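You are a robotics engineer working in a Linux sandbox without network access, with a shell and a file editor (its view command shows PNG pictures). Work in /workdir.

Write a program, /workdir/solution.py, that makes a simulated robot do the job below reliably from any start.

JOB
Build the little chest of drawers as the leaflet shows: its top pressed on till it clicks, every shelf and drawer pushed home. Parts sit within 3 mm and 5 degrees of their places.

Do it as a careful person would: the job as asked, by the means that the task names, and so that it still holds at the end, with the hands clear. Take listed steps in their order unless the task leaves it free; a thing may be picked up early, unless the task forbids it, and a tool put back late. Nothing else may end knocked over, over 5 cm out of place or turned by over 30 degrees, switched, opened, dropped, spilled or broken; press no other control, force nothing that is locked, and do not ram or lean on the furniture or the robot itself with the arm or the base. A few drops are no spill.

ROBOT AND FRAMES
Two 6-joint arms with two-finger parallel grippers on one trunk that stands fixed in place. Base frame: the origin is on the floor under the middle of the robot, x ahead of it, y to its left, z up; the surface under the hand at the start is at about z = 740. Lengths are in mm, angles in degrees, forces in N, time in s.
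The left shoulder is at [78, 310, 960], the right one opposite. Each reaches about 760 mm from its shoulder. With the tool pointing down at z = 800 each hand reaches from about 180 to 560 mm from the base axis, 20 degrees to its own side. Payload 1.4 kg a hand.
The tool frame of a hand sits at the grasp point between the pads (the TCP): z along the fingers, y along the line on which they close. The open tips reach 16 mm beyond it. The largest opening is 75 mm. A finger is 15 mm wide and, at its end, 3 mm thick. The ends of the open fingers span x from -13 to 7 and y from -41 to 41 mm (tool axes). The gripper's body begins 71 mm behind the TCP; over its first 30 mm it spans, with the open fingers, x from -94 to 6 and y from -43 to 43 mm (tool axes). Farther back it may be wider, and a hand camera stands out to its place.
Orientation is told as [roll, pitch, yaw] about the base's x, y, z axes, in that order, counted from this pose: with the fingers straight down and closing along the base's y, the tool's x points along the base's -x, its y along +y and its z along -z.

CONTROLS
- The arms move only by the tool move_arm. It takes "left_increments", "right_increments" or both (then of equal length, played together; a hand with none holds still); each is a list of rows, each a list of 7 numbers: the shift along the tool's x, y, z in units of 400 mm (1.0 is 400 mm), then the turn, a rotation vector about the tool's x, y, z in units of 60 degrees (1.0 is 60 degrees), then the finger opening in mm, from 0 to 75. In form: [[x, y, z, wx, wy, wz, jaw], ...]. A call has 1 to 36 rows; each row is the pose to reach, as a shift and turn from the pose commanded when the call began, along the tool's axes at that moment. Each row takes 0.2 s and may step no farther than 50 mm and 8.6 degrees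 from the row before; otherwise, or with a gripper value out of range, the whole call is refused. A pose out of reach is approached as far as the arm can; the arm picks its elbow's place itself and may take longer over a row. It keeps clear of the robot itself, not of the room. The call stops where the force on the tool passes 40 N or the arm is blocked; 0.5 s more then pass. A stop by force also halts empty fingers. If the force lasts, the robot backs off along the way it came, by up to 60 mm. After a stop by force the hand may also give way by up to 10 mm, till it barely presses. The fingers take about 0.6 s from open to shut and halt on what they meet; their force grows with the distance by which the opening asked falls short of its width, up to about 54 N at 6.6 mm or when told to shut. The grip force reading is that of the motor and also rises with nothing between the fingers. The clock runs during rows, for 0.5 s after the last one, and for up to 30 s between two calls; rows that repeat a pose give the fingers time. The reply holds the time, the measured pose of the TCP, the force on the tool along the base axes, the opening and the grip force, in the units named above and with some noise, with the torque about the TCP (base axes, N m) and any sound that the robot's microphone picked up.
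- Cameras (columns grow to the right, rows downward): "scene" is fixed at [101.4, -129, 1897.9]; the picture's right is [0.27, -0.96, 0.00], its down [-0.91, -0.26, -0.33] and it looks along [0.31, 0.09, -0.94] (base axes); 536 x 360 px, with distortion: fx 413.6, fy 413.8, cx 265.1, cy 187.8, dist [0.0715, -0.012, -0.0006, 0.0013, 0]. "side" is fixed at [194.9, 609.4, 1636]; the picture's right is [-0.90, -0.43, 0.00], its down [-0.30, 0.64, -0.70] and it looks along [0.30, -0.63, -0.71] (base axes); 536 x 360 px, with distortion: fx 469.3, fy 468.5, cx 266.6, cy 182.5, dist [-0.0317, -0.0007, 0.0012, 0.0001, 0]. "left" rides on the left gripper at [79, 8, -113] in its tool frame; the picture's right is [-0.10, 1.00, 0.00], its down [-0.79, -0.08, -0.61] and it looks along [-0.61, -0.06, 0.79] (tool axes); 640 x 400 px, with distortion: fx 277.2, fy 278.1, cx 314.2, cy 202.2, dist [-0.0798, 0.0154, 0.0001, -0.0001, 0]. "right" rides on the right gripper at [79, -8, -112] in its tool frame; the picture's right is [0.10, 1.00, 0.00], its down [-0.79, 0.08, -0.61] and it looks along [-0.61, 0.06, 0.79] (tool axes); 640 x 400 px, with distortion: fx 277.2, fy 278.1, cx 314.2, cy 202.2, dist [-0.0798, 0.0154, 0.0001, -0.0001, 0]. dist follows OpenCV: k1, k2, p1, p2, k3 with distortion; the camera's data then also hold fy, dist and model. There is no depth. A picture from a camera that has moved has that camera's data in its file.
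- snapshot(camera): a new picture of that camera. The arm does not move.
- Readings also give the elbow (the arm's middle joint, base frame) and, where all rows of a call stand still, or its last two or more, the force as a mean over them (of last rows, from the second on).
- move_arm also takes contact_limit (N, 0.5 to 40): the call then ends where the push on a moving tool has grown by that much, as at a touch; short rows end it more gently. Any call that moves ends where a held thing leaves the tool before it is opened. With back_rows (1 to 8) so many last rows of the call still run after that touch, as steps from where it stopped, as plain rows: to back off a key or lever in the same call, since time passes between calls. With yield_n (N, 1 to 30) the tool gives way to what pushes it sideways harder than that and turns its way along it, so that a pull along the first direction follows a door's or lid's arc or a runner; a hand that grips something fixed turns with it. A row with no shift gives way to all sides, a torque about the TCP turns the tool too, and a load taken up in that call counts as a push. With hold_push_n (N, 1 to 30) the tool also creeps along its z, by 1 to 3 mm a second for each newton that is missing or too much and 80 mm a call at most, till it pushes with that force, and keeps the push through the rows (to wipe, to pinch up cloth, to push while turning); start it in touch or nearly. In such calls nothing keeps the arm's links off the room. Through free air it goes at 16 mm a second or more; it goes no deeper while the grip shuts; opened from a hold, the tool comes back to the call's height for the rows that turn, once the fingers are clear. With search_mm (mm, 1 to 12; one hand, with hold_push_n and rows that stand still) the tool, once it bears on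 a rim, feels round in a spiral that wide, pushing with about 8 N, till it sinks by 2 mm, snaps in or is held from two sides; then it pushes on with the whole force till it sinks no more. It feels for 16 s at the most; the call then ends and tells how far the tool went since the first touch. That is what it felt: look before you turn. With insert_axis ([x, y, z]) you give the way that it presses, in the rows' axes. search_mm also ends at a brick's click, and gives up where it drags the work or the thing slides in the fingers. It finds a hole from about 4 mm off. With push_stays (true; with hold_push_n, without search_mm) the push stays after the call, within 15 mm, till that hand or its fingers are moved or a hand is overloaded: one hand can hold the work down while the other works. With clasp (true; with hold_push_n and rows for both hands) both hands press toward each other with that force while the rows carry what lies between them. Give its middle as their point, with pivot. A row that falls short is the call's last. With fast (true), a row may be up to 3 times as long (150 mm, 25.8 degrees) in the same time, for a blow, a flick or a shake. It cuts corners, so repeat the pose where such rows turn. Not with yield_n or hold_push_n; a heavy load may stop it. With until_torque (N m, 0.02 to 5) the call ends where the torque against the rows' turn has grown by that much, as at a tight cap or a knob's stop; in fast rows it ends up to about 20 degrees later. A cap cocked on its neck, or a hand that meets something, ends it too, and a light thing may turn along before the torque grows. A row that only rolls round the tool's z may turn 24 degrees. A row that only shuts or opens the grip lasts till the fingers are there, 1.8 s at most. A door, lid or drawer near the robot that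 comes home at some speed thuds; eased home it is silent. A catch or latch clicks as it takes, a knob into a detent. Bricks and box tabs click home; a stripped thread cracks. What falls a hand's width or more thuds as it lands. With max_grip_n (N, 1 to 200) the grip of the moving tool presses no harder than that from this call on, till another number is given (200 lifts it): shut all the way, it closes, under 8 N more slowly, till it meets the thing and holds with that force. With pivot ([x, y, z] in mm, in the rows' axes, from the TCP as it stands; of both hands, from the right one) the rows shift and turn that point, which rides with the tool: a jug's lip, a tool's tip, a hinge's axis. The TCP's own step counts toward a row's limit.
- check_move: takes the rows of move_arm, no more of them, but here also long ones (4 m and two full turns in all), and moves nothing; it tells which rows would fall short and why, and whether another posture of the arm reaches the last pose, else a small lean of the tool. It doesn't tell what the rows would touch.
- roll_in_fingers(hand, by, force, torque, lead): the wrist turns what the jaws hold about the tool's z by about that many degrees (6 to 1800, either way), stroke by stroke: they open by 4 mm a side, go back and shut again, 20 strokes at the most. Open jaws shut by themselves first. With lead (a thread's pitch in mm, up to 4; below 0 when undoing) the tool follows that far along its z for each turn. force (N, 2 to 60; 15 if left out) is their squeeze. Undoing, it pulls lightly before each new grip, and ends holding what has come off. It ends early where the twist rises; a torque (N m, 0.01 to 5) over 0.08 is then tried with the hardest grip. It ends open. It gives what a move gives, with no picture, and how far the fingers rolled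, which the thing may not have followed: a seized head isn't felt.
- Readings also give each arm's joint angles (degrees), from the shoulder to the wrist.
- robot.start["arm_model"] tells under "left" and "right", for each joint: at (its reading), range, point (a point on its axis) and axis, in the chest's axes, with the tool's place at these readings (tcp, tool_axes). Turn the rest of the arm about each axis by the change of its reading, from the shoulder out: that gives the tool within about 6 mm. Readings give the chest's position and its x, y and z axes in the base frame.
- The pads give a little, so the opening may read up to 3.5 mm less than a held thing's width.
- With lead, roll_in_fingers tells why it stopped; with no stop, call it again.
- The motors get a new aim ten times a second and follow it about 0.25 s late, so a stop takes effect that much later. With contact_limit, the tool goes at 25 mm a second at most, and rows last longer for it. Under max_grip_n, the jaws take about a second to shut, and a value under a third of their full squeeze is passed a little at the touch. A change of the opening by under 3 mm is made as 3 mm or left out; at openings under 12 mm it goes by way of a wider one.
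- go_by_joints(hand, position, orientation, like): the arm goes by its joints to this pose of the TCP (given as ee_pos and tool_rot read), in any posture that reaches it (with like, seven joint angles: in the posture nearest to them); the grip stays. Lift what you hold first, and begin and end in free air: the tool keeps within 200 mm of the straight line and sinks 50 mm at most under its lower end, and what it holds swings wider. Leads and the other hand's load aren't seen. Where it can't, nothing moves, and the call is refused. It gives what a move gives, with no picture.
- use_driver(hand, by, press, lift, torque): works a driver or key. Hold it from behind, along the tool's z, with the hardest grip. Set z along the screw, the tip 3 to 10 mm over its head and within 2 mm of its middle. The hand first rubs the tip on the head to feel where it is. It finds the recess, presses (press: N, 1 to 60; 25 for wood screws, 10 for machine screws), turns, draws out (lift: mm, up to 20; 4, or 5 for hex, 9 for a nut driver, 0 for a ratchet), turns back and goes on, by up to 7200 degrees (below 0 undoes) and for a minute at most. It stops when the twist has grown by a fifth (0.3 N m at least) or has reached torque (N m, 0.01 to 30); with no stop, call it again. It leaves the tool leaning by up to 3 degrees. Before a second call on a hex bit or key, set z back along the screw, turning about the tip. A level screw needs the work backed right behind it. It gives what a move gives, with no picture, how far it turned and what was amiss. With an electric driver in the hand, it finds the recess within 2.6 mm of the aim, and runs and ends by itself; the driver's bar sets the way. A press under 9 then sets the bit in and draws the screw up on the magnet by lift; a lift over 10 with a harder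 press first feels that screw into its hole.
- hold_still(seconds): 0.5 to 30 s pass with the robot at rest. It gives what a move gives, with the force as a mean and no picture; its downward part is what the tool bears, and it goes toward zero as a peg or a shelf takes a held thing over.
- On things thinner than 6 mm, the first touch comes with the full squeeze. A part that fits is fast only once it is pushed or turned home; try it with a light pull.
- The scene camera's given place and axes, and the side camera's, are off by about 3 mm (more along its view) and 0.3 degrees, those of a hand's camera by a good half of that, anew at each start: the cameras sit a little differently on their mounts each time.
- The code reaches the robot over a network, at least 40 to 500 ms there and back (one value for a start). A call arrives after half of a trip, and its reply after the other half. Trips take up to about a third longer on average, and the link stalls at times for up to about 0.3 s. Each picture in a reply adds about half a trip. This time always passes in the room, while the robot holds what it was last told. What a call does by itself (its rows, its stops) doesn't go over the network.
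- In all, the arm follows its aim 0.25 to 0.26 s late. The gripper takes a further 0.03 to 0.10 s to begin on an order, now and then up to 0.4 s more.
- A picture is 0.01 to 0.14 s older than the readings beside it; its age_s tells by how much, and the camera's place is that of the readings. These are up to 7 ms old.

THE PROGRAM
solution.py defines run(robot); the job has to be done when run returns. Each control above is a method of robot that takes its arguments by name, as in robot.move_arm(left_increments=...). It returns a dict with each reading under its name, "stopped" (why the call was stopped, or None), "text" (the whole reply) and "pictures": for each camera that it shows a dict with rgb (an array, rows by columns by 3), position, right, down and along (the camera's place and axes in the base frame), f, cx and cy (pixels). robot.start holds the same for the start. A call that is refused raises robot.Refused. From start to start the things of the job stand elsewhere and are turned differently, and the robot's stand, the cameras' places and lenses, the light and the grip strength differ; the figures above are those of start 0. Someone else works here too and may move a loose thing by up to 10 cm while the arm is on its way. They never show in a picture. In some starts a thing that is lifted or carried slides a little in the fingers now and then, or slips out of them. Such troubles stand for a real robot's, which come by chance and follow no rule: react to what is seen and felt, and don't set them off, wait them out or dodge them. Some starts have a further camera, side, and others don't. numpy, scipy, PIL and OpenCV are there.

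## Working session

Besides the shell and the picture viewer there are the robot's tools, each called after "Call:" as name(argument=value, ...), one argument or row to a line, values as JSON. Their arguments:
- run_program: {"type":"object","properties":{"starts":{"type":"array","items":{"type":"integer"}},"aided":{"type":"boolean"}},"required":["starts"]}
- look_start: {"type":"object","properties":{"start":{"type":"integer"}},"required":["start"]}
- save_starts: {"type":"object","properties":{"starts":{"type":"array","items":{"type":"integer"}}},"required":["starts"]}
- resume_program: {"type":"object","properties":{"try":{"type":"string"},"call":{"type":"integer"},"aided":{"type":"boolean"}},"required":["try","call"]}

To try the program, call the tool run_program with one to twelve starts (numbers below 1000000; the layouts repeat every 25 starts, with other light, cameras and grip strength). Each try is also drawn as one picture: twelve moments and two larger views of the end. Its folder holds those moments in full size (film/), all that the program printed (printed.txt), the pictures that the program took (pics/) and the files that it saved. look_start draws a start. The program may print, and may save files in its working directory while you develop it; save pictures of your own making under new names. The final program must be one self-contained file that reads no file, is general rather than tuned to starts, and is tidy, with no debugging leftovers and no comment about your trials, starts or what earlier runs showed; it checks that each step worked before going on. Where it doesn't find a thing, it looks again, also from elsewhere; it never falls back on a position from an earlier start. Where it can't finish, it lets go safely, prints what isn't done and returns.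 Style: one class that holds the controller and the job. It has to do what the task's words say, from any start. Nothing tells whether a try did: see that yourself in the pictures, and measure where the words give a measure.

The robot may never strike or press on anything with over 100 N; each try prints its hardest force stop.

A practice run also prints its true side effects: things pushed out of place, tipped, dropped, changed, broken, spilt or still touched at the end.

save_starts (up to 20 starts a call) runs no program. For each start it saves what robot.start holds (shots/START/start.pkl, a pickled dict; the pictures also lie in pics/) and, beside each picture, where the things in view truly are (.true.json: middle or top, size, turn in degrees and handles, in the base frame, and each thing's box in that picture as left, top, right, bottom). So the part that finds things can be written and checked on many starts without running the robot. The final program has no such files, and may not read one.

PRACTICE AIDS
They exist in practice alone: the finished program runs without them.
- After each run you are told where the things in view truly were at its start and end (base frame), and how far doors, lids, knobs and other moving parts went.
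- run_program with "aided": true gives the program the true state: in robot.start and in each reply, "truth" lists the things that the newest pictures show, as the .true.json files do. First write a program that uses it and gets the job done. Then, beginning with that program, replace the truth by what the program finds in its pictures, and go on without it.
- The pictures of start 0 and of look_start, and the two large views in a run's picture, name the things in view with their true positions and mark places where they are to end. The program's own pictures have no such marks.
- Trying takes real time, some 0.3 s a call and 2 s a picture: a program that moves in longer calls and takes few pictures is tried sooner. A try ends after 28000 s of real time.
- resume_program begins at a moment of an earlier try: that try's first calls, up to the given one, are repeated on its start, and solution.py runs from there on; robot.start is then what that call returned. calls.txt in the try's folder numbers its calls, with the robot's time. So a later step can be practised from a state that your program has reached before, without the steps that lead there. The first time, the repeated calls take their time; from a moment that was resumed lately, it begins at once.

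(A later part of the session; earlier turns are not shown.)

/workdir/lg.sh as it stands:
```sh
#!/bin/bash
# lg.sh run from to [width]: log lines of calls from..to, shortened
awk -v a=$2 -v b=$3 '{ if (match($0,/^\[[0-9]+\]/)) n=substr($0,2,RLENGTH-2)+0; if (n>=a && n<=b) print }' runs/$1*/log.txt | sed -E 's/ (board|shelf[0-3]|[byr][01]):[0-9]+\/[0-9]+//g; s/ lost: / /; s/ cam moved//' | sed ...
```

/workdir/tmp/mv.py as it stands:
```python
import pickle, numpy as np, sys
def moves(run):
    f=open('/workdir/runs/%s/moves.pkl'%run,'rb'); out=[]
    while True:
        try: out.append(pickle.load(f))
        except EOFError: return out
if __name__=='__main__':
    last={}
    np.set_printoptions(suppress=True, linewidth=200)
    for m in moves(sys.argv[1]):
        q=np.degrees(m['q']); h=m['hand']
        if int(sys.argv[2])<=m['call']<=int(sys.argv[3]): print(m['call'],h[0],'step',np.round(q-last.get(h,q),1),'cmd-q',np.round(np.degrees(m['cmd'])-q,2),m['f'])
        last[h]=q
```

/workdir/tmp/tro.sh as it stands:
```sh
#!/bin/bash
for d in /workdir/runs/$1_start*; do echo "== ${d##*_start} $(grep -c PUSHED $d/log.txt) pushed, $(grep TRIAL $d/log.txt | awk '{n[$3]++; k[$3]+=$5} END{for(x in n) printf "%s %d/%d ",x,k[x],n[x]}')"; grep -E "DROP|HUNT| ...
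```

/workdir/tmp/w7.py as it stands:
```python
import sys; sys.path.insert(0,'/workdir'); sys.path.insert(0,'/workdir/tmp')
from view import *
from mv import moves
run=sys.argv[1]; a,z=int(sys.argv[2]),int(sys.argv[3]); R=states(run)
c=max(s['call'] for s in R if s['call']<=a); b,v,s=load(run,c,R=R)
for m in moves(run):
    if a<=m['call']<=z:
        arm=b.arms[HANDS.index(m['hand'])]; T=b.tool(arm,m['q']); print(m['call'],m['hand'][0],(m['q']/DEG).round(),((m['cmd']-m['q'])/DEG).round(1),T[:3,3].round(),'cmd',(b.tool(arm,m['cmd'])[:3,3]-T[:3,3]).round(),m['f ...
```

Call:
run_program(
  starts=[2126,2128,2131,2133,2135,2136,2138,2139,2143,2146],
  aided=true,
)

```text
start 2126: the program ran to its end; ended at 2088 s after 991 calls; force stops 0; side effects: none; picture: runs/033_start2126/film.png
truly, at the start (base frame, mm): chest side middle [556.0, 278.0, 833.0], turned -90.0 degrees; chest divider middle [550.0, 234.0, 833.0], turned -90.0 degrees; chest side middle [556.0, 190.0, 833.0], turned -90.0 degrees; chest back panel middle [550.0, 317.0, 820.0], turned 0.0 degrees; chest shelf middle [375.0, 300.0, 761.0], turned -90.0 degrees; chest shelf middle [375.0, 214.0, 761.0], turned -90.0 degrees; chest shelf middle [375.0, 128.0, 761.0], turned -90.0 degrees; chest shelf middle [375.0, 42.0, 761.0], turned -90.0 degrees; blue screw drawer middle [304.0, -359.0, 768.0], turned 165.0 degrees; blue screw drawer middle [542.0, -260.0, 768.0], turned -90.0 degrees; yellow screw drawer middle [373.0, -141.0, 768.0], turned -104.0 degrees; yellow screw drawer middle [523.0, -501.0, 768.0], turned 157.0 degrees; red screw drawer middle [568.0, -357.0, 768.0], turned -75.0 degrees; red screw drawer middle [407.0, -281.0, 768.0], turned 175.0 degrees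; chest top middle [545.0, 77.0, 771.0], turned 0.0 degrees; hinge box middle [360.0, -735.0, 748.0], turned -6.0 degrees
truly, at the end (base frame, mm): chest side middle [584.0, -11.0, 835.0], turned -133.0 degrees; chest divider middle [535.0, -55.0, 835.0], turned -133.0 degrees; chest side middle [494.0, -108.0, 835.0], turned -133.0 degrees; chest back panel middle [581.0, -98.0, 838.0], turned -133.0 degrees; chest shelf middle [558.0, -32.0, 861.0], turned -133.0 degrees; chest shelf middle [513.0, -80.0, 861.0], turned -133.0 degrees; chest shelf middle [558.0, -32.0, 815.0], turned -133.0 degrees; chest shelf middle [513.0, -80.0, 815.0], turned -133.0 degrees; blue screw drawer middle [554.0, -27.0, 792.0], turned -133.0 degrees; blue screw drawer middle [508.0, -75.0, 792.0], turned -133.0 degrees; yellow screw drawer middle [508.0, -75.0, 837.0], turned -133.0 degrees; yellow screw drawer middle [553.0, -27.0, 837.0], turned -133.0 degrees; red screw drawer middle [554.0, -27.0, 883.0], turned -133.0 degrees; red screw drawer middle [508.0, -75.0, 883.0], turned -133.0 degrees; chest top middle [535.0, -55.0, 926.0], turned 47.0 degrees; hinge box middle [360.0, -735.0, 748.0], turned -6.0 degrees

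start 2128: the program ran to its end; ended at 433 s after 150 calls; force stops 0; side effects: chest right on the floor; picture: runs/033_start2128/film.png
truly, at the start (base frame, mm): chest side middle [556.0, 278.0, 833.0], turned -90.0 degrees; chest divider middle [550.0, 234.0, 833.0], turned -90.0 degrees; chest side middle [556.0, 190.0, 833.0], turned -90.0 degrees; chest back panel middle [550.0, 317.0, 820.0], turned 0.0 degrees; chest shelf middle [375.0, 300.0, 761.0], turned -90.0 degrees; chest shelf middle [375.0, 214.0, 761.0], turned -90.0 degrees; chest shelf middle [375.0, 128.0, 761.0], turned -90.0 degrees; chest shelf middle [375.0, 42.0, 761.0], turned -90.0 degrees; blue screw drawer middle [383.0, -430.0, 768.0], turned -90.0 degrees; blue screw drawer middle [590.0, -281.0, 768.0], turned 108.0 degrees; yellow screw drawer middle [349.0, -501.0, 768.0], turned 91.0 degrees; yellow screw drawer middle [514.0, -478.0, 768.0], turned 174.0 degrees; red screw drawer middle [343.0, -217.0, 768.0], turned 179.0 degrees; red screw drawer middle [629.0, -458.0, 768.0], turned -87.0 degrees; chest top middle [545.0, 77.0, 771.0], turned 0.0 degrees; hinge box middle [360.0, -735.0, 748.0], turned -6.0 degrees
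truly, at the end (base frame, mm): chest side middle [556.0, 278.0, 833.0], turned -90.0 degrees; chest divider middle [550.0, 234.0, 833.0], turned -90.0 degrees; chest side middle [312.0, -63.0, 6.0], turned -126.0 degrees; chest back panel middle [550.0, 317.0, 820.0], turned 0.0 degrees; chest shelf middle [375.0, 300.0, 761.0], turned -90.0 degrees; chest shelf middle [375.0, 214.0, 761.0], turned -90.0 degrees; chest shelf middle [375.0, 128.0, 761.0], turned -90.0 degrees; chest shelf middle [375.0, 43.0, 761.0], turned -91.0 degrees; blue screw drawer middle [382.0, -430.0, 768.0], turned -90.0 degrees; blue screw drawer middle [590.0, -281.0, 768.0], turned 108.0 degrees; yellow screw drawer middle [349.0, -501.0, 768.0], turned 91.0 degrees; yellow screw drawer middle [514.0, -478.0, 768.0], turned 174.0 degrees; red screw drawer middle [343.0, -217.0, 768.0], turned 179.0 degrees; red screw drawer middle [629.0, -458.0, 768.0], turned -87.0 degrees; chest top middle [374.0, 173.0, 786.0], turned 0.0 degrees; hinge box middle [360.0, -735.0, 748.0], turned -6.0 degrees
Not done: stand the right side, and all that follows.

start 2131: the program ran to its end; ended at 1975 s after 918 calls; force stops 0; side effects: none; picture: runs/033_start2131/film.png
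truly, at the start (base frame, mm): chest side middle [556.0, 278.0, 833.0], turned -90.0 degrees; chest divider middle [550.0, 234.0, 833.0], turned -90.0 degrees; chest side middle [556.0, 190.0, 833.0], turned -90.0 degrees; chest back panel middle [550.0, 317.0, 820.0], turned 0.0 degrees; chest shelf middle [375.0, 300.0, 761.0], turned -90.0 degrees; chest shelf middle [375.0, 214.0, 761.0], turned -90.0 degrees; chest shelf middle [375.0, 128.0, 761.0], turned -90.0 degrees; chest shelf middle [375.0, 42.0, 761.0], turned -90.0 degrees; blue screw drawer middle [373.0, -495.0, 768.0], turned -66.0 degrees; blue screw drawer middle [542.0, -260.0, 768.0], turned -90.0 degrees; yellow screw drawer middle [371.0, -150.0, 768.0], turned -80.0 degrees; yellow screw drawer middle [578.0, -454.0, 768.0], turned 125.0 degrees; red screw drawer middle [543.0, -345.0, 768.0], turned -90.0 degrees; red screw drawer middle [390.0, -302.0, 768.0], turned 50.0 degrees; chest top middle [545.0, 77.0, 771.0], turned 0.0 degrees; chest parts board middle [465.0, -100.0, 755.0], turned -90.0 degrees
truly, at the end (base frame, mm): chest side middle [592.0, -42.0, 835.0], turned -139.0 degrees; chest divider middle [538.0, -80.0, 835.0], turned -140.0 degrees; chest side middle [491.0, -127.0, 835.0], turned -140.0 degrees; chest back panel middle [578.0, -127.0, 838.0], turned -139.0 degrees; chest shelf middle [563.0, -60.0, 861.0], turned -139.0 degrees; chest shelf middle [513.0, -102.0, 861.0], turned -139.0 degrees; chest shelf middle [563.0, -59.0, 815.0], turned -139.0 degrees; chest shelf middle [513.0, -102.0, 815.0], turned -140.0 degrees; blue screw drawer middle [509.0, -97.0, 792.0], turned -139.0 degrees; blue screw drawer middle [559.0, -54.0, 792.0], turned -140.0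 degrees; yellow screw drawer middle [509.0, -97.0, 837.0], turned -140.0 degrees; yellow screw drawer middle [559.0, -54.0, 837.0], turned -139.0 degrees; red screw drawer middle [559.0, -54.0, 883.0], turned -139.0 degrees; red screw drawer middle [509.0, -97.0, 883.0], turned -139.0 degrees; chest top middle [537.0, -80.0, 926.0], turned 41.0 degrees; hinge box middle [360.0, -735.0, 748.0], turned -6.0 degrees

start 2133: the program ran to its end; ended at 1632 s after 784 calls; force stops 0; side effects: none; picture: runs/033_start2133/film.png
truly, at the start (base frame, mm): chest side middle [556.0, 178.0, 833.0], turned -90.0 degrees; chest divider middle [550.0, 134.0, 833.0], turned -90.0 degrees; chest side middle [556.0, 90.0, 833.0], turned -90.0 degrees; chest back panel middle [550.0, 217.0, 820.0], turned 0.0 degrees; chest shelf middle [375.0, 200.0, 761.0], turned -90.0 degrees; chest shelf middle [375.0, 114.0, 761.0], turned -90.0 degrees; chest shelf middle [375.0, 28.0, 761.0], turned -90.0 degrees; chest shelf middle [375.0, -58.0, 761.0], turned -90.0 degrees; blue screw drawer middle [339.0, -333.0, 768.0], turned -72.0 degrees; blue screw drawer middle [542.0, -360.0, 768.0], turned -90.0 degrees; yellow screw drawer middle [336.0, -178.0, 768.0], turned -94.0 degrees; yellow screw drawer middle [520.0, -602.0, 768.0], turned -147.0 degrees; red screw drawer middle [378.0, -615.0, 768.0], turned -73.0 degrees; red screw drawer middle [383.0, -445.0, 768.0], turned -90.0 degrees; chest top middle [545.0, -23.0, 771.0], turned 0.0 degrees; chest parts board middle [465.0, -200.0, 755.0], turned -90.0 degrees
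truly, at the end (base frame, mm): chest side middle [582.0, -110.0, 835.0], turned -130.0 degrees; chest divider middle [535.0, -157.0, 835.0], turned -130.0 degrees; chest side middle [497.0, -211.0, 835.0], turned -130.0 degrees; chest back panel middle [583.0, -196.0, 838.0], turned -130.0 degrees; chest shelf middle [557.0, -131.0, 861.0], turned -130.0 degrees; chest shelf middle [514.0, -183.0, 861.0], turned -130.0 degrees; chest shelf middle [556.0, -131.0, 815.0], turned -130.0 degrees; chest shelf middle [514.0, -182.0, 815.0], turned -130.0 degrees; blue screw drawer middle [551.0, -128.0, 792.0], turned -130.0 degrees; blue screw drawer middle [509.0, -178.0, 792.0], turned -130.0 degrees; yellow screw drawer middle [336.0, -178.0, 768.0], turned -94.0 degrees; yellow screw drawer middle [684.0, -62.0, 766.0], turned -140.0 degrees; red screw drawer middle [378.0, -615.0, 768.0], turned -73.0 degrees; red screw drawer middle [383.0, -445.0, 768.0], turned -90.0 degrees; chest top middle [535.0, -156.0, 926.0], turned 50.0 degrees
Not done: slide a yellow drawer in, and all that follows.

start 2135: the program ran to its end; ended at 723 s after 292 calls; force stops 0; side effects: chest left is still touched; chest middle is still touched; picture: runs/033_start2135/film.png
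truly, at the start (base frame, mm): chest side middle [506.0, 328.0, 833.0], turned -90.0 degrees; chest divider middle [500.0, 284.0, 833.0], turned -90.0 degrees; chest side middle [506.0, 240.0, 833.0], turned -90.0 degrees; chest back panel middle [500.0, 367.0, 820.0], turned 0.0 degrees; chest shelf middle [325.0, 350.0, 761.0], turned -90.0 degrees; chest shelf middle [325.0, 264.0, 761.0], turned -90.0 degrees; chest shelf middle [325.0, 178.0, 761.0], turned -90.0 degrees; chest shelf middle [325.0, 92.0, 761.0], turned -90.0 degrees; blue screw drawer middle [344.0, -460.0, 768.0], turned 33.0 degrees; blue screw drawer middle [492.0, -210.0, 768.0], turned -90.0 degrees; yellow screw drawer middle [319.0, -163.0, 768.0], turned 17.0 degrees; yellow screw drawer middle [564.0, -418.0, 768.0], turned -41.0 degrees; red screw drawer middle [493.0, -295.0, 768.0], turned -90.0 degrees; red screw drawer middle [323.0, -295.0, 768.0], turned -102.0 degrees; chest top middle [495.0, 127.0, 771.0], turned 0.0 degrees; chest plinth middle [480.0, -60.0, 761.0], turned -90.0 degrees
truly, at the end (base frame, mm): chest side middle [492.0, 201.0, 833.0], turned -98.0 degrees; chest divider middle [513.0, 194.0, 927.0], turned -104.0 degrees; chest side middle [382.0, -242.0, 835.0], turned -137.0 degrees; chest back panel middle [492.0, 238.0, 820.0], turned -8.0 degrees; chest shelf middle [315.0, 240.0, 761.0], turned -99.0 degrees; chest shelf middle [302.0, 155.0, 761.0], turned -99.0 degrees; chest shelf middle [289.0, 70.0, 761.0], turned -99.0 degrees; chest shelf middle [276.0, -15.0, 761.0], turned -99.0 degrees; blue screw drawer middle [218.0, -564.0, 768.0], turned 25.0 degrees; blue screw drawer middle [401.0, -337.0, 768.0], turned -98.0 degrees; yellow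 screw drawer middle [232.0, -266.0, 768.0], turned 9.0 degrees; yellow screw drawer middle [439.0, -552.0, 768.0], turned -49.0 degrees; red screw drawer middle [389.0, -421.0, 768.0], turned -98.0 degrees; red screw drawer middle [217.0, -398.0, 768.0], turned -110.0 degrees; chest top middle [263.0, 82.0, 786.0], turned 4.0 degrees; chest leaflet middle [739.0, 34.0, 873.0], turned -94.0 degrees
Not done: stand the divider, and all that follows.
While clearing the left hand, something holds the left arm up.
While clearing the left hand, something holds the left arm up.
While clearing the left hand, something holds the left arm up.

start 2136: the program ran to its end; ended at 2090 s after 903 calls; force stops 0; side effects: none; picture: runs/033_start2136/film.png
truly, at the start (base frame, mm): chest side middle [556.0, 278.0, 833.0], turned -90.0 degrees; chest divider middle [550.0, 234.0, 833.0], turned -90.0 degrees; chest side middle [556.0, 190.0, 833.0], turned -90.0 degrees; chest back panel middle [550.0, 317.0, 820.0], turned 0.0 degrees; chest shelf middle [375.0, 300.0, 761.0], turned -90.0 degrees; chest shelf middle [375.0, 214.0, 761.0], turned -90.0 degrees; chest shelf middle [375.0, 128.0, 761.0], turned -90.0 degrees; chest shelf middle [375.0, 42.0, 761.0], turned -90.0 degrees; blue screw drawer middle [364.0, -351.0, 768.0], turned 71.0 degrees; blue screw drawer middle [542.0, -260.0, 768.0], turned -90.0 degrees; yellow screw drawer middle [371.0, -157.0, 768.0], turned 37.0 degrees; yellow screw drawer middle [515.0, -454.0, 768.0], turned -153.0 degrees; red screw drawer middle [543.0, -345.0, 768.0], turned -90.0 degrees; red screw drawer middle [352.0, -512.0, 768.0], turned 93.0 degrees; chest top middle [545.0, 77.0, 771.0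], turned 0.0 degrees; chest parts board middle [465.0, -100.0, 755.0], turned -90.0 degrees
truly, at the end (base frame, mm): chest side middle [593.0, -31.0, 835.0], turned -135.0 degrees; chest divider middle [543.0, -73.0, 835.0], turned -135.0 degrees; chest side middle [500.0, -124.0, 835.0], turned -135.0 degrees; chest back panel middle [586.0, -118.0, 838.0], turned -135.0 degrees; chest shelf middle [566.0, -50.0, 861.0], turned -135.0 degrees; chest shelf middle [520.0, -97.0, 861.0], turned -135.0 degrees; chest shelf middle [567.0, -51.0, 815.0], turned -135.0 degrees; chest shelf middle [519.0, -97.0, 815.0], turned -136.0 degrees; blue screw drawer middle [562.0, -46.0, 792.0], turned -135.0 degrees; blue screw drawer middle [515.0, -92.0, 792.0], turned -135.0 degrees; yellow screw drawer middle [562.0, -46.0, 837.0], turned -135.0 degrees; yellow screw drawer middle [515.0, -92.0, 837.0], turned -135.0 degrees; red screw drawer middle [515.0, -92.0, 883.0], turned -135.0 degrees; red screw drawer middle [666.0, -113.0, 771.0], turned 163.0 degrees; chest top middle [542.0, -73.0, 926.0], turned 44.0 degrees; hinge box middle [360.0, -735.0, 748.0], turned -6.0 degrees
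Not done: slide a red drawer in, and all that follows.

start 2138: the program ran to its end; ended at 2039 s after 858 calls; force stops 1, the hardest at 40 N; side effects: none; picture: runs/033_start2138/film.png
truly, at the start (base frame, mm): chest side middle [556.0, 178.0, 833.0], turned -90.0 degrees; chest divider middle [550.0, 134.0, 833.0], turned -90.0 degrees; chest side middle [556.0, 90.0, 833.0], turned -90.0 degrees; chest back panel middle [550.0, 217.0, 820.0], turned 0.0 degrees; chest shelf middle [375.0, 200.0, 761.0], turned -90.0 degrees; chest shelf middle [375.0, 114.0, 761.0], turned -90.0 degrees; chest shelf middle [375.0, 28.0, 761.0], turned -90.0 degrees; chest shelf middle [375.0, -58.0, 761.0], turned -90.0 degrees; blue screw drawer middle [323.0, -558.0, 768.0], turned -141.0 degrees; blue screw drawer middle [542.0, -360.0, 768.0], turned -90.0 degrees; yellow screw drawer middle [353.0, -193.0, 768.0], turned 49.0 degrees; yellow screw drawer middle [554.0, -606.0, 768.0], turned -21.0 degrees; red screw drawer middle [543.0, -445.0, 768.0], turned -90.0 degrees; red screw drawer middle [383.0, -445.0, 768.0], turned -90.0 degrees; chest top middle [545.0, -23.0, 771.0], turned 0.0 degrees; hinge box middle [360.0, -835.0, 748.0], turned -6.0 degrees
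truly, at the end (base frame, mm): chest side middle [588.0, -113.0, 835.0], turned -134.0 degrees; chest divider middle [538.0, -157.0, 835.0], turned -134.0 degrees; chest side middle [497.0, -209.0, 835.0], turned -134.0 degrees; chest back panel middle [584.0, -200.0, 838.0], turned -134.0 degrees; chest shelf middle [561.0, -134.0, 861.0], turned -134.0 degrees; chest shelf middle [516.0, -182.0, 861.0], turned -134.0 degrees; chest shelf middle [561.0, -134.0, 815.0], turned -134.0 degrees; chest shelf middle [516.0, -181.0, 815.0], turned -134.0 degrees; blue screw drawer middle [511.0, -177.0, 792.0], turned -134.0 degrees; blue screw drawer middle [557.0, -128.0, 792.0], turned -134.0 degrees; yellow screw drawer middle [557.0, -129.0, 837.0], turned -134.0 degrees; yellow screw drawer middle [511.0, -177.0, 837.0], turned -134.0 degrees; red screw drawer middle [557.0, -129.0, 883.0], turned -134.0 degrees; red screw drawer middle [511.0, -177.0, 883.0], turned -134.0 degrees; chest top middle [538.0, -157.0, 926.0], turned 46.0 degrees

start 2139: the program ran to its end; ended at 2290 s after 977 calls; force stops 0; side effects: none; picture: runs/033_start2139/film.png
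truly, at the start (base frame, mm): chest side middle [556.0, 178.0, 833.0], turned -90.0 degrees; chest divider middle [550.0, 134.0, 833.0], turned -90.0 degrees; chest side middle [556.0, 90.0, 833.0], turned -90.0 degrees; chest back panel middle [550.0, 217.0, 820.0], turned 0.0 degrees; chest shelf middle [375.0, 200.0, 761.0], turned -90.0 degrees; chest shelf middle [375.0, 114.0, 761.0], turned -90.0 degrees; chest shelf middle [375.0, 28.0, 761.0], turned -90.0 degrees; chest shelf middle [375.0, -58.0, 761.0], turned -90.0 degrees; blue screw drawer middle [389.0, -576.0, 768.0], turned -69.0 degrees; blue screw drawer middle [355.0, -179.0, 768.0], turned -6.0 degrees; yellow screw drawer middle [364.0, -337.0, 768.0], turned 170.0 degrees; yellow screw drawer middle [542.0, -560.0, 768.0], turned -36.0 degrees; red screw drawer middle [556.0, -363.0, 768.0], turned 61.0 degrees; red screw drawer middle [383.0, -445.0, 768.0], turned -90.0 degrees; chest top middle [545.0, -23.0, 771.0], turned 0.0 degrees; chest parts board middle [465.0, -200.0, 755.0], turned -90.0 degrees
truly, at the end (base frame, mm): chest side middle [579.0, -101.0, 835.0], turned -128.0 degrees; chest divider middle [534.0, -149.0, 835.0], turned -128.0 degrees; chest side middle [498.0, -205.0, 835.0], turned -128.0 degrees; chest back panel middle [583.0, -187.0, 838.0], turned -128.0 degrees; chest shelf middle [555.0, -124.0, 861.0], turned -128.0 degrees; chest shelf middle [514.0, -175.0, 861.0], turned -128.0 degrees; chest shelf middle [555.0, -124.0, 815.0], turned -128.0 degrees; chest shelf middle [515.0, -176.0, 815.0], turned -128.0 degrees; blue screw drawer middle [549.0, -120.0, 792.0], turned 52.0 degrees; blue screw drawer middle [508.0, -172.0, 792.0], turned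 -128.0 degrees; yellow screw drawer middle [509.0, -172.0, 837.0], turned -128.0 degrees; yellow screw drawer middle [549.0, -120.0, 837.0], turned -128.0 degrees; red screw drawer middle [509.0, -172.0, 883.0], turned -128.0 degrees; red screw drawer middle [549.0, -120.0, 883.0], turned -128.0 degrees; chest top middle [534.0, -149.0, 926.0], turned 52.0 degrees

start 2143: the program ran to its end; ended at 2152 s after 972 calls; force stops 0; side effects: none; picture: runs/033_start2143/film.png
truly, at the start (base frame, mm): chest side middle [506.0, 328.0, 833.0], turned -90.0 degrees; chest divider middle [500.0, 284.0, 833.0], turned -90.0 degrees; chest side middle [506.0, 240.0, 833.0], turned -90.0 degrees; chest back panel middle [500.0, 367.0, 820.0], turned 0.0 degrees; chest shelf middle [325.0, 350.0, 761.0], turned -90.0 degrees; chest shelf middle [325.0, 264.0, 761.0], turned -90.0 degrees; chest shelf middle [325.0, 178.0, 761.0], turned -90.0 degrees; chest shelf middle [325.0, 92.0, 761.0], turned -90.0 degrees; blue screw drawer middle [341.0, -430.0, 768.0], turned 9.0 degrees; blue screw drawer middle [493.0, -210.0, 768.0], turned -90.0 degrees; yellow screw drawer middle [278.0, -188.0, 768.0], turned 146.0 degrees; yellow screw drawer middle [538.0, -417.0, 768.0], turned 17.0 degrees; red screw drawer middle [493.0, -295.0, 768.0], turned -90.0 degrees; red screw drawer middle [238.0, -366.0, 766.0], turned -4.0 degrees; chest top middle [495.0, 127.0, 771.0], turned 0.0 degrees; chest parts board middle [415.0, -50.0, 755.0], turned -90.0 degrees
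truly, at the end (base frame, mm): chest side middle [559.0, -26.0, 835.0], turned -135.0 degrees; chest divider middle [507.0, -68.0, 835.0], turned -135.0 degrees; chest side middle [465.0, -119.0, 835.0], turned -135.0 degrees; chest back panel middle [551.0, -112.0, 838.0], turned -135.0 degrees; chest shelf middle [531.0, -45.0, 861.0], turned -135.0 degrees; chest shelf middle [485.0, -92.0, 861.0], turned -135.0 degrees; chest shelf middle [531.0, -46.0, 815.0], turned -135.0 degrees; chest shelf middle [485.0, -92.0, 815.0], turned -135.0 degrees; blue screw drawer middle [527.0, -40.0, 792.0], turned -135.0 degrees; blue screw drawer middle [480.0, -87.0, 792.0], turned -135.0 degrees; yellow screw drawer middle [480.0, -87.0, 837.0], turned -135.0 degrees; yellow screw drawer middle [527.0, -40.0, 837.0], turned -135.0 degrees; red screw drawer middle [480.0, -87.0, 883.0], turned -135.0 degrees; red screw drawer middle [527.0, -40.0, 883.0], turned -135.0 degrees; chest top middle [507.0, -68.0, 926.0], turned 45.0 degrees; hinge box middle [310.0, -685.0, 748.0], turned -6.0 degrees

start 2146: the program ran to its end; ended at 1050 s after 510 calls; force stops 0; side effects: none; picture: runs/033_start2146/film.png
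truly, at the start (base frame, mm): chest side middle [506.0, 278.0, 833.0], turned -90.0 degrees; chest divider middle [500.0, 234.0, 833.0], turned -90.0 degrees; chest side middle [506.0, 190.0, 833.0], turned -90.0 degrees; chest back panel middle [500.0, 317.0, 820.0], turned 0.0 degrees; chest shelf middle [325.0, 300.0, 761.0], turned -90.0 degrees; chest shelf middle [325.0, 214.0, 761.0], turned -90.0 degrees; chest shelf middle [325.0, 128.0, 761.0], turned -90.0 degrees; chest shelf middle [325.0, 42.0, 761.0], turned -90.0 degrees; blue screw drawer middle [267.0, -489.0, 768.0], turned 158.0 degrees; blue screw drawer middle [492.0, -260.0, 768.0], turned -90.0 degrees; yellow screw drawer middle [300.0, -264.0, 768.0], turned -176.0 degrees; yellow screw drawer middle [511.0, -458.0, 768.0], turned -95.0 degrees; red screw drawer middle [493.0, -345.0, 768.0], turned -90.0 degrees; red screw drawer middle [376.0, -441.0, 768.0], turned 3.0 degrees; chest top middle [495.0, 77.0, 771.0], turned 0.0 degrees; hinge box middle [310.0, -735.0, 748.0], turned -6.0 degrees
truly, at the end (base frame, mm): chest side middle [535.0, -52.0, 835.0], turned -133.0 degrees; chest divider middle [486.0, -96.0, 835.0], turned -133.0 degrees; chest side middle [445.0, -148.0, 835.0], turned -133.0 degrees; chest back panel middle [531.0, -139.0, 838.0], turned -133.0 degrees; chest shelf middle [509.0, -72.0, 861.0], turned -133.0 degrees; chest shelf middle [464.0, -120.0, 861.0], turned -133.0 degrees; chest shelf middle [509.0, -72.0, 815.0], turned -133.0 degrees; chest shelf middle [464.0, -120.0, 815.0], turned -133.0 degrees; blue screw drawer middle [267.0, -489.0, 768.0], turned 158.0 degrees; blue screw drawer middle [553.0, -7.0, 779.0], turned -129.0 degrees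; yellow screw drawer middle [300.0, -264.0, 768.0], turned -176.0 degrees; yellow screw drawer middle [511.0, -458.0, 768.0], turned -95.0 degrees; red screw drawer middle [493.0, -345.0, 768.0], turned -90.0 degrees; red screw drawer middle [376.0, -442.0, 768.0], turned 3.0 degrees; chest top middle [486.0, -95.0, 926.0], turned 47.0 degrees; hinge box middle [310.0, -735.0, 748.0], turned -6.0 degrees
Not done: slide a blue drawer in, and all that follows.
```

```bash
cd /workdir; tmp/tro.sh 033 30 110 | grep -v "SLID\|FORCE\| slipped$" | sed 's/up \[.*//; s/\] \[.*//' | cut -c1-90
```

```text
== 2126 10 pushed, Dr 2/2 B 1/1 S 4/6 T 1/1 Dy 2/3 U 3/3 Db 2/3 
[428] DROP shelf3 [447.0, 134.6, 850.3
[429] TEXT ['heard: thud']
[439] HUNT shelf3 4 [449.6, 134.6, 757.5] 139.19 
[582] DROP b1 [388.7, 59.0, 797.7
[593] HUNT b1 4 [389.1, 59.9, 775.5] -38.03 
[855] DROP r1 [521.9, -259.5, 939.7
[856] TEXT ['heard: thud']
[866] HUNT r1 4 [523.4, -257.4, 767.8] 168.18 
[872] red drawer in the drawer is not where it was
[899] DROP r1 [386.7, 57.6, 809.8
[910] HUNT r1 4 [388.7, 58.7, 775.9] -38.31 
[920] DROP r1 [415.4, 59.2, 824.7
[931] HUNT r1 4 [415.6, 60.4, 777.4] -36.20 
== 2128 0 pushed, 
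[73] DROP right [556.1, 169.6, 826.0
[75] right side not dropped
[80] right side something holds the left arm up
[90] right side the right arm was stopped
[97] right side something holds the left arm up
[121] right side the fingers missed the right side +
[144] right side the fingers missed the right side
[146] TEXT ['heard: thud', 'stopped in row 5 (right hand): the held thing left the tool; t
== 2131 10 pushed, Dr 2/2 B 1/1 S 4/5 T 1/1 Dy 2/2 U 3/4 Db 2/2 
[426] HUNT shelf3 4 [381.9, 312.3, 760.4] -179.63 
[735] HUNT r0 4 [386.1, -280.6, 767.6] 138.45 
[820] DROP r1 [515.3, -247.5, 937.7
[821] TEXT ['heard: thud']
[829] HUNT r1 3 [514.4, -244.6, 767.8] 2.30 
[856] DROP r1 [457.9, 74.2, 863.1
[867] HUNT r1 4 [465.2, 70.1, 771.2] -64.64 
== 2133 6 pushed, B 1/1 S 5/5 T 1/1 U 3/3 Db 2/2 
[317] DROP shelf1 [390.3, 12.5, 792.8
[328] HUNT shelf1 4 [390.5, 12.3, 760.8] 171.04 
[428] DROP shelf2 [404.4, -88.4, 869.3
[429] TEXT ['heard: thud']
[439] HUNT shelf2 4 [404.2, -90.4, 760.4] 129.38 
[636] DROP b1 [332.7, -302.2, 810.0
[647] HUNT b1 4 [330.3, -298.6, 766.8] -6.61 
[673] DROP b1 [430.7, -30.8, 794.6
[684] HUNT b1 4 [440.7, -26.2, 774.1] 135.10 
[691] blue drawer in the drawer is not where it was
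[757] DROP y0 [605.0, -142.8, 1005.8
[758] TEXT ['heard: thud']
[769] HUNT y0 3 [690.0, -74.5, 764.6] -85.97 
[779] HUNT y0 4 [694.0, -71.5, 769.1] 98.39 
[783] HUNT y0 2 [674.4, -66.4, 783.9] 119.17 
== 2135 0 pushed, U 1/6 
[100] divider something holds the left arm up +
[104] divider the divider has slid in the fingers
[106] divider a pose is out of the left arm's reach
== 2136 9 pushed, Dr 1/1 B 1/1 S 5/6 T 1/1 Dy 2/2 U 3/3 Db 2/2 
[44] DROP top [541.3, 73.5, 794.6
[55] HUNT top 4 [479.3, 209.0, 975.1] 173.52 
[65] HUNT top 4 [541.0, 72.8, 771.0] 89.66 
[88] HUNT top 5 [542.8, 72.8, 770.9] 90.41 
[339] DROP shelf1 [404.1, 106.2, 798.3
[350] HUNT shelf1 4 [404.9, 106.3, 760.4] -12.62 
[478] DROP shelf3 [467.8, 78.7, 863.6
[489] HUNT shelf3 4 [469.8, 77.8, 756.4] 128.05 
[746] DROP y1 [413.6, 87.3, 807.5
[757] HUNT y1 4 [411.9, 86.0, 776.6] -33.20 
[871] DROP r1 [582.0, -119.7, 1014.0
[872] TEXT ['heard: thud']
[878] HUNT r1 2 [673.2, -121.7, 771.5] -109.64 
[883] red drawer in no hand can get at the drawer + + + + + +
== 2138 11 pushed, Dr 2/2 B 1/1 S 4/5 T 1/1 Dy 2/2 U 3/3 Db 2/2 
[417] wood shelf in the left arm was stopped
[594] DROP y0 [564.5, -508.8, 869.5
[603] HUNT y0 3 [566.9, -513.9, 787.1] 36.25 
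== 2139 10 pushed, Dr 2/2 B 1/1 S 4/4 T 1/1 Dy 2/2 U 3/3 Db 2/2 
[59] HUNT top 6 [536.5, -23.7, 771.5] -90.21 
[413] DROP shelf3 [414.1, 108.8, 824.2
[424] HUNT shelf3 4 [412.4, 109.5, 763.3] 161.37 
[560] DROP b1 [463.1, -360.2, 974.9
[561] TEXT ['heard: thud']
[571] HUNT b1 4 [395.9, -351.2, 796.8] 169.40 
[731] HUNT y1 4 [373.1, -39.8, 776.8] -3.53 
[741] DROP y1 [380.8, -34.0, 792.4
[752] HUNT y1 4 [380.3, -34.1, 777.2] -11.20 
[821] DROP r0 [364.9, -25.5, 790.3
[832] HUNT r0 4 [366.2, -23.7, 776.6] 125.08 
[919] DROP r1 [398.1, -37.7, 835.7
[930] HUNT r1 4 [397.9, -39.2, 776.6] -37.91 
== 2143 10 pushed, Dr 2/2 B 1/1 S 4/4 T 1/1 Dy 2/2 U 3/3 Db 2/2 
[246] DROP shelf0 [448.1, 210.9, 810.6
[257] HUNT shelf0 4 [446.3, 202.6, 764.7] 167.62 
[268] DROP shelf0 [443.1, 269.6, 785.9
[279] HUNT shelf0 4 [442.1, 268.3, 774.2] 179.40 
[504] DROP b0 [500.7, -205.1, 792.8
[515] HUNT b0 4 [500.4, -204.2, 767.9] -0.04 
[543] DROP b0 [383.0, 56.1, 794.8
[554] HUNT b0 4 [395.5, 59.2, 773.0] -65.14 
[565] DROP b0 [380.3, 57.7, 795.2
[576] HUNT b0 4 [389.9, 66.5, 773.1] -65.49 
[818] DROP r0 [369.7, 48.5, 857.4
[829] HUNT r0 4 [358.5, 24.8, 767.9] 146.70 
[835] red drawer in the drawer is not where it was
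[914] DROP r1 [398.6, 89.7, 848.9
[915] TEXT ['heard: thud']
[925] HUNT r1 4 [403.0, 89.9, 772.4] -56.52 
== 2146 4 pushed, B 1/1 S 4/4 T 1/1 U 3/3 
[493] DROP b0 [619.9, -50.4, 1013.5
[504] HUNT b0 2 [554.0, 16.8, 788.7] 136.11 
```

```bash
cd /workdir && ./lg.sh 033_start2135 91 112 170 | cut -c1-170 | head -40; PYTHONPATH=$PYTHONPATH:. python tmp/w7.py 033_start2135 96 104 | cut -c1-150; cat tmp/tv.py | head -20
```

```text
[91] route l 3 [405.5, 286.6, 879.6] 0.8s
[93] look l  1.1 0.16 plint:49/79 top:37/79 divid:100/76 left:90/59 back:58/35 0.1s
[94] settle l 1 err [-0.7, 2.0, 1.1] [0.3, -0.2, 0.2]
[95] look l  0.6 0.08 plint:41/78 top:39/91 divid:106/69 left:84/51 back:54/29 0.1s
[97] settle l 2 err [-1.5, 0.4, -0.4] [0.1, 0.2, -0.0]
[98] jaw l 0 11.50 58.90
[99] route l 2 [456.4, -27.9, 943.7] 0.2s
[100] TROUBLE stand the divider something holds the left arm up
[100] route l 2 [456.4, -27.9, 943.7] 0.2s
[101] TROUBLE stand the divider something holds the left arm up
[101] HANDOVER l divid
[101] route l 3 [322.1, 50.9, 912.4] 0.4s
[102] route r 2 [202.7, -28.3, 997.6] 0.2s
[104] search plint False [496.4, -59.0, 749.3] -38.34
[104] search top False [322.0, 180.5, 764.2] -89.64
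[104] SLID? divid 50.1 1.0 1s
[104] search shelf3 False [323.1, 352.7, 757.2] 0.67
[104] search b0 False [497.7, -207.9, 748.8] -0.35
[104] search y0 False [567.5, -411.2, 747.7] 49.88
[104] search r1 False [498.3, -293.5, 748.1] -0.30
[104] look r  1.2 0.04 plint:42/7 top:94/5 right:65/8 divid:124/70 left:21/2 back:12/2 lost:plint,top,shelf3,b0,y0,r1 13.0s
[104] TROUBLE stand the divider the divider has slid in the fingers
[104] route r 2 [170.0, -460.0, 1010.0] 0.2s
[106] search plint True [409.4, -265.3, 749.0] -48.03
[106] search top False [322.0, 180.5, 764.2] -89.64
[106] search shelf3 False [323.1, 352.7, 757.2] 0.67
[106] search b0 True [388.9, -411.4, 748.8] -12.10
[106] search y0 True [214.5, -334.0, 749.0] 98.57
[106] search r1 True [201.4, -464.5, 749.0] -21.57
[106] TROUBLE stand the divider a pose is out of the left arm's reach
[107] search top False [322.0, 180.5, 764.2] -89.64
[107] search shelf3 False [323.1, 352.7, 757.2] 0.67
[107] HANDOVER l divid
[107] route l 2 [304.2, 24.2, 939.9] 0.2s
[108] route r 2 [174.4, -62.4, 1018.1] 0.2s
[110] search shelf1 True [307.9, 168.0, 757.7] -10.22
[110] search shelf2 False [323.3, 266.3, 757.4] 0.21
[110] look r  1.0 0.09 plint:17/72 right:10/79 divid:95/75 left:10/4 back:4/15 lost:top,shelf2,shelf3 1.6s
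[110] grip r divid w 12 0.40 [45.0, 0.0, 68.9] [-0.3, 0.0, -1.0] at [388.9, 13.2, 853.4] -70.16 up [0.0, 0.7, 0.8]
[110] route r 3 [330.7, -70.0, 950.5] 0.2s
96 l [  2.  14. 139. -21.  90.  -1.] [-0.2 -0.2  0.   0.1 -0.2 -0.1] [453. 285. 841.] cmd [-0.  1.  1.] [-0.8, 0.0, -3.2] room 7 wrist 40 body 129
97 l [  2.  13. 139. -21.  90.  -1.] [-0.1  0.1 -0.3 -0.1 -0.1  0. ] [450. 287. 840.] cmd [2. 0. 1.] [-4.5, 0.9, 0.1] room 5 wrist 40 body 129
98 l [  2.  13. 139. -21.  89.  -1.] [-0.   0.  -0.3  0.3  0.1  0.1] [451. 287. 842.] cmd [1. 0. 0.] [-1.4, -0.2, 0.0] room -0 wrist 40 body 129
99 l [  2.   6. 135. -10.  89.  -1.] [ 0.2 -1.4 -1.   0.8  0.4  0.1] [458. 287. 892.] cmd [ 4. -1. 13.] [3.0, 0.0, -4.4] room -0 wrist 40 body 142
100 l [ 35.  29.  91.  25. 102.   3.] [  3.3  -2.   -3.3  -5.3 -14.4  -5.2] [471.  41. 906.] cmd [-10. -77.  46.] [-2.8, 7.7, -7.1] room 40 wrist 40 b
101 l [ 35.  29.  91.  25. 102.   2.] [  3.5  -3.5  -3.   -6.6 -14.3  -5. ] [472.  41. 909.] cmd [-10. -80.  61.] [-0.2, 7.4, -8.8] room 40 wrist 40 b
102 l [ 41.  -8. 144.  -6.  73. -55.] [-0.2 -0.9  0.3 -2.7 -0.4 -0.8] [320.  51. 913.] cmd [ 6. -5. 12.] [1.6, -4.2, -1.7] room 40 wrist 40 body 78
103 r [ 77. -14. 120.  45. 131.  53.] [-0.1  0.1  0.2 -0.7  0.2 -0.3] [ 201.  -29. 1001.] cmd [ 2.  1. -0.] [-0.2, 2.3, 3.6] room 40 wrist 40 body 125
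# tv.py RUN from to kind : truth vs belief of the nearest true thing
import sys; sys.path.insert(0,'/workdir')
from view import *
R=states(sys.argv[1]); kind=sys.argv[4]
for s in R:
    if s['truth'] and int(sys.argv[2])<=s['call']<=int(sys.argv[3]):
        out=[]
        for w in ('before','after'):
            if not s[w]: continue
            b=ChestBuilder.__new__(ChestBuilder); b.__dict__.update(pickle.loads(s[w]))
            for t in b.things: t.shape=SHAPES[t.kind]
            ts=[t for t in b.things if t.kind.startswith(kind) or (t.colour or '').startswith(kind)]; t=([t for t in ts if holder(t)] or ts)[int(sys.argv[5]) if len(sys.argv)>5 else 0]
            T=b.place(t); c=apply(T,(t.shape.low+t.shape.high)/2); out.append('%s %d t%d'%(c.round().astype(int),heading(T),np.degrees(np.arccos(abs(T[2,2])))))
        X=[x for x in s['truth'] if t.kind.split()[-1] in x['name'] and 'chest of' not in x['name']]
        x=min(X,key=lambda x:np.linalg.norm(c-x['centre']),default=None)
        print(s['call'],s['cam'][0],' -> '.join(out),'%d/%d'%(t.shown,100*t.support),'| true',x and '%s %d t%d'%(np.array(x['centre'],int),wrap(x['yaw']+90),x['tilt']))
```

```bash
cd /workdir && ls && wc -c s/*
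```

```text
build.sh
cmp.py
core.py
dev.py
ed.py
fitall.py
fitarm.py
fiterr.py
fitgeo.py
fitk.py
geo.py
lg.sh
mont.py
off.py
pics
reach.py
runs
s
s_018
s_023
s_031
shots
solution.py
src
start0
t1.py
t_edges.py
t_scene.py
t_site.py
tmp
tools_truth.py
view.py
x.py
 23119 s/a_geometry.py
  9279 s/b_pictures.py
 15259 s/c_arms.py
 28768 s/d_seeing.py
  7655 s/e_paths.py
 25002 s/f_hands.py
  9421 s/g_job.py
    50 s/h_run.py
118553 total
```

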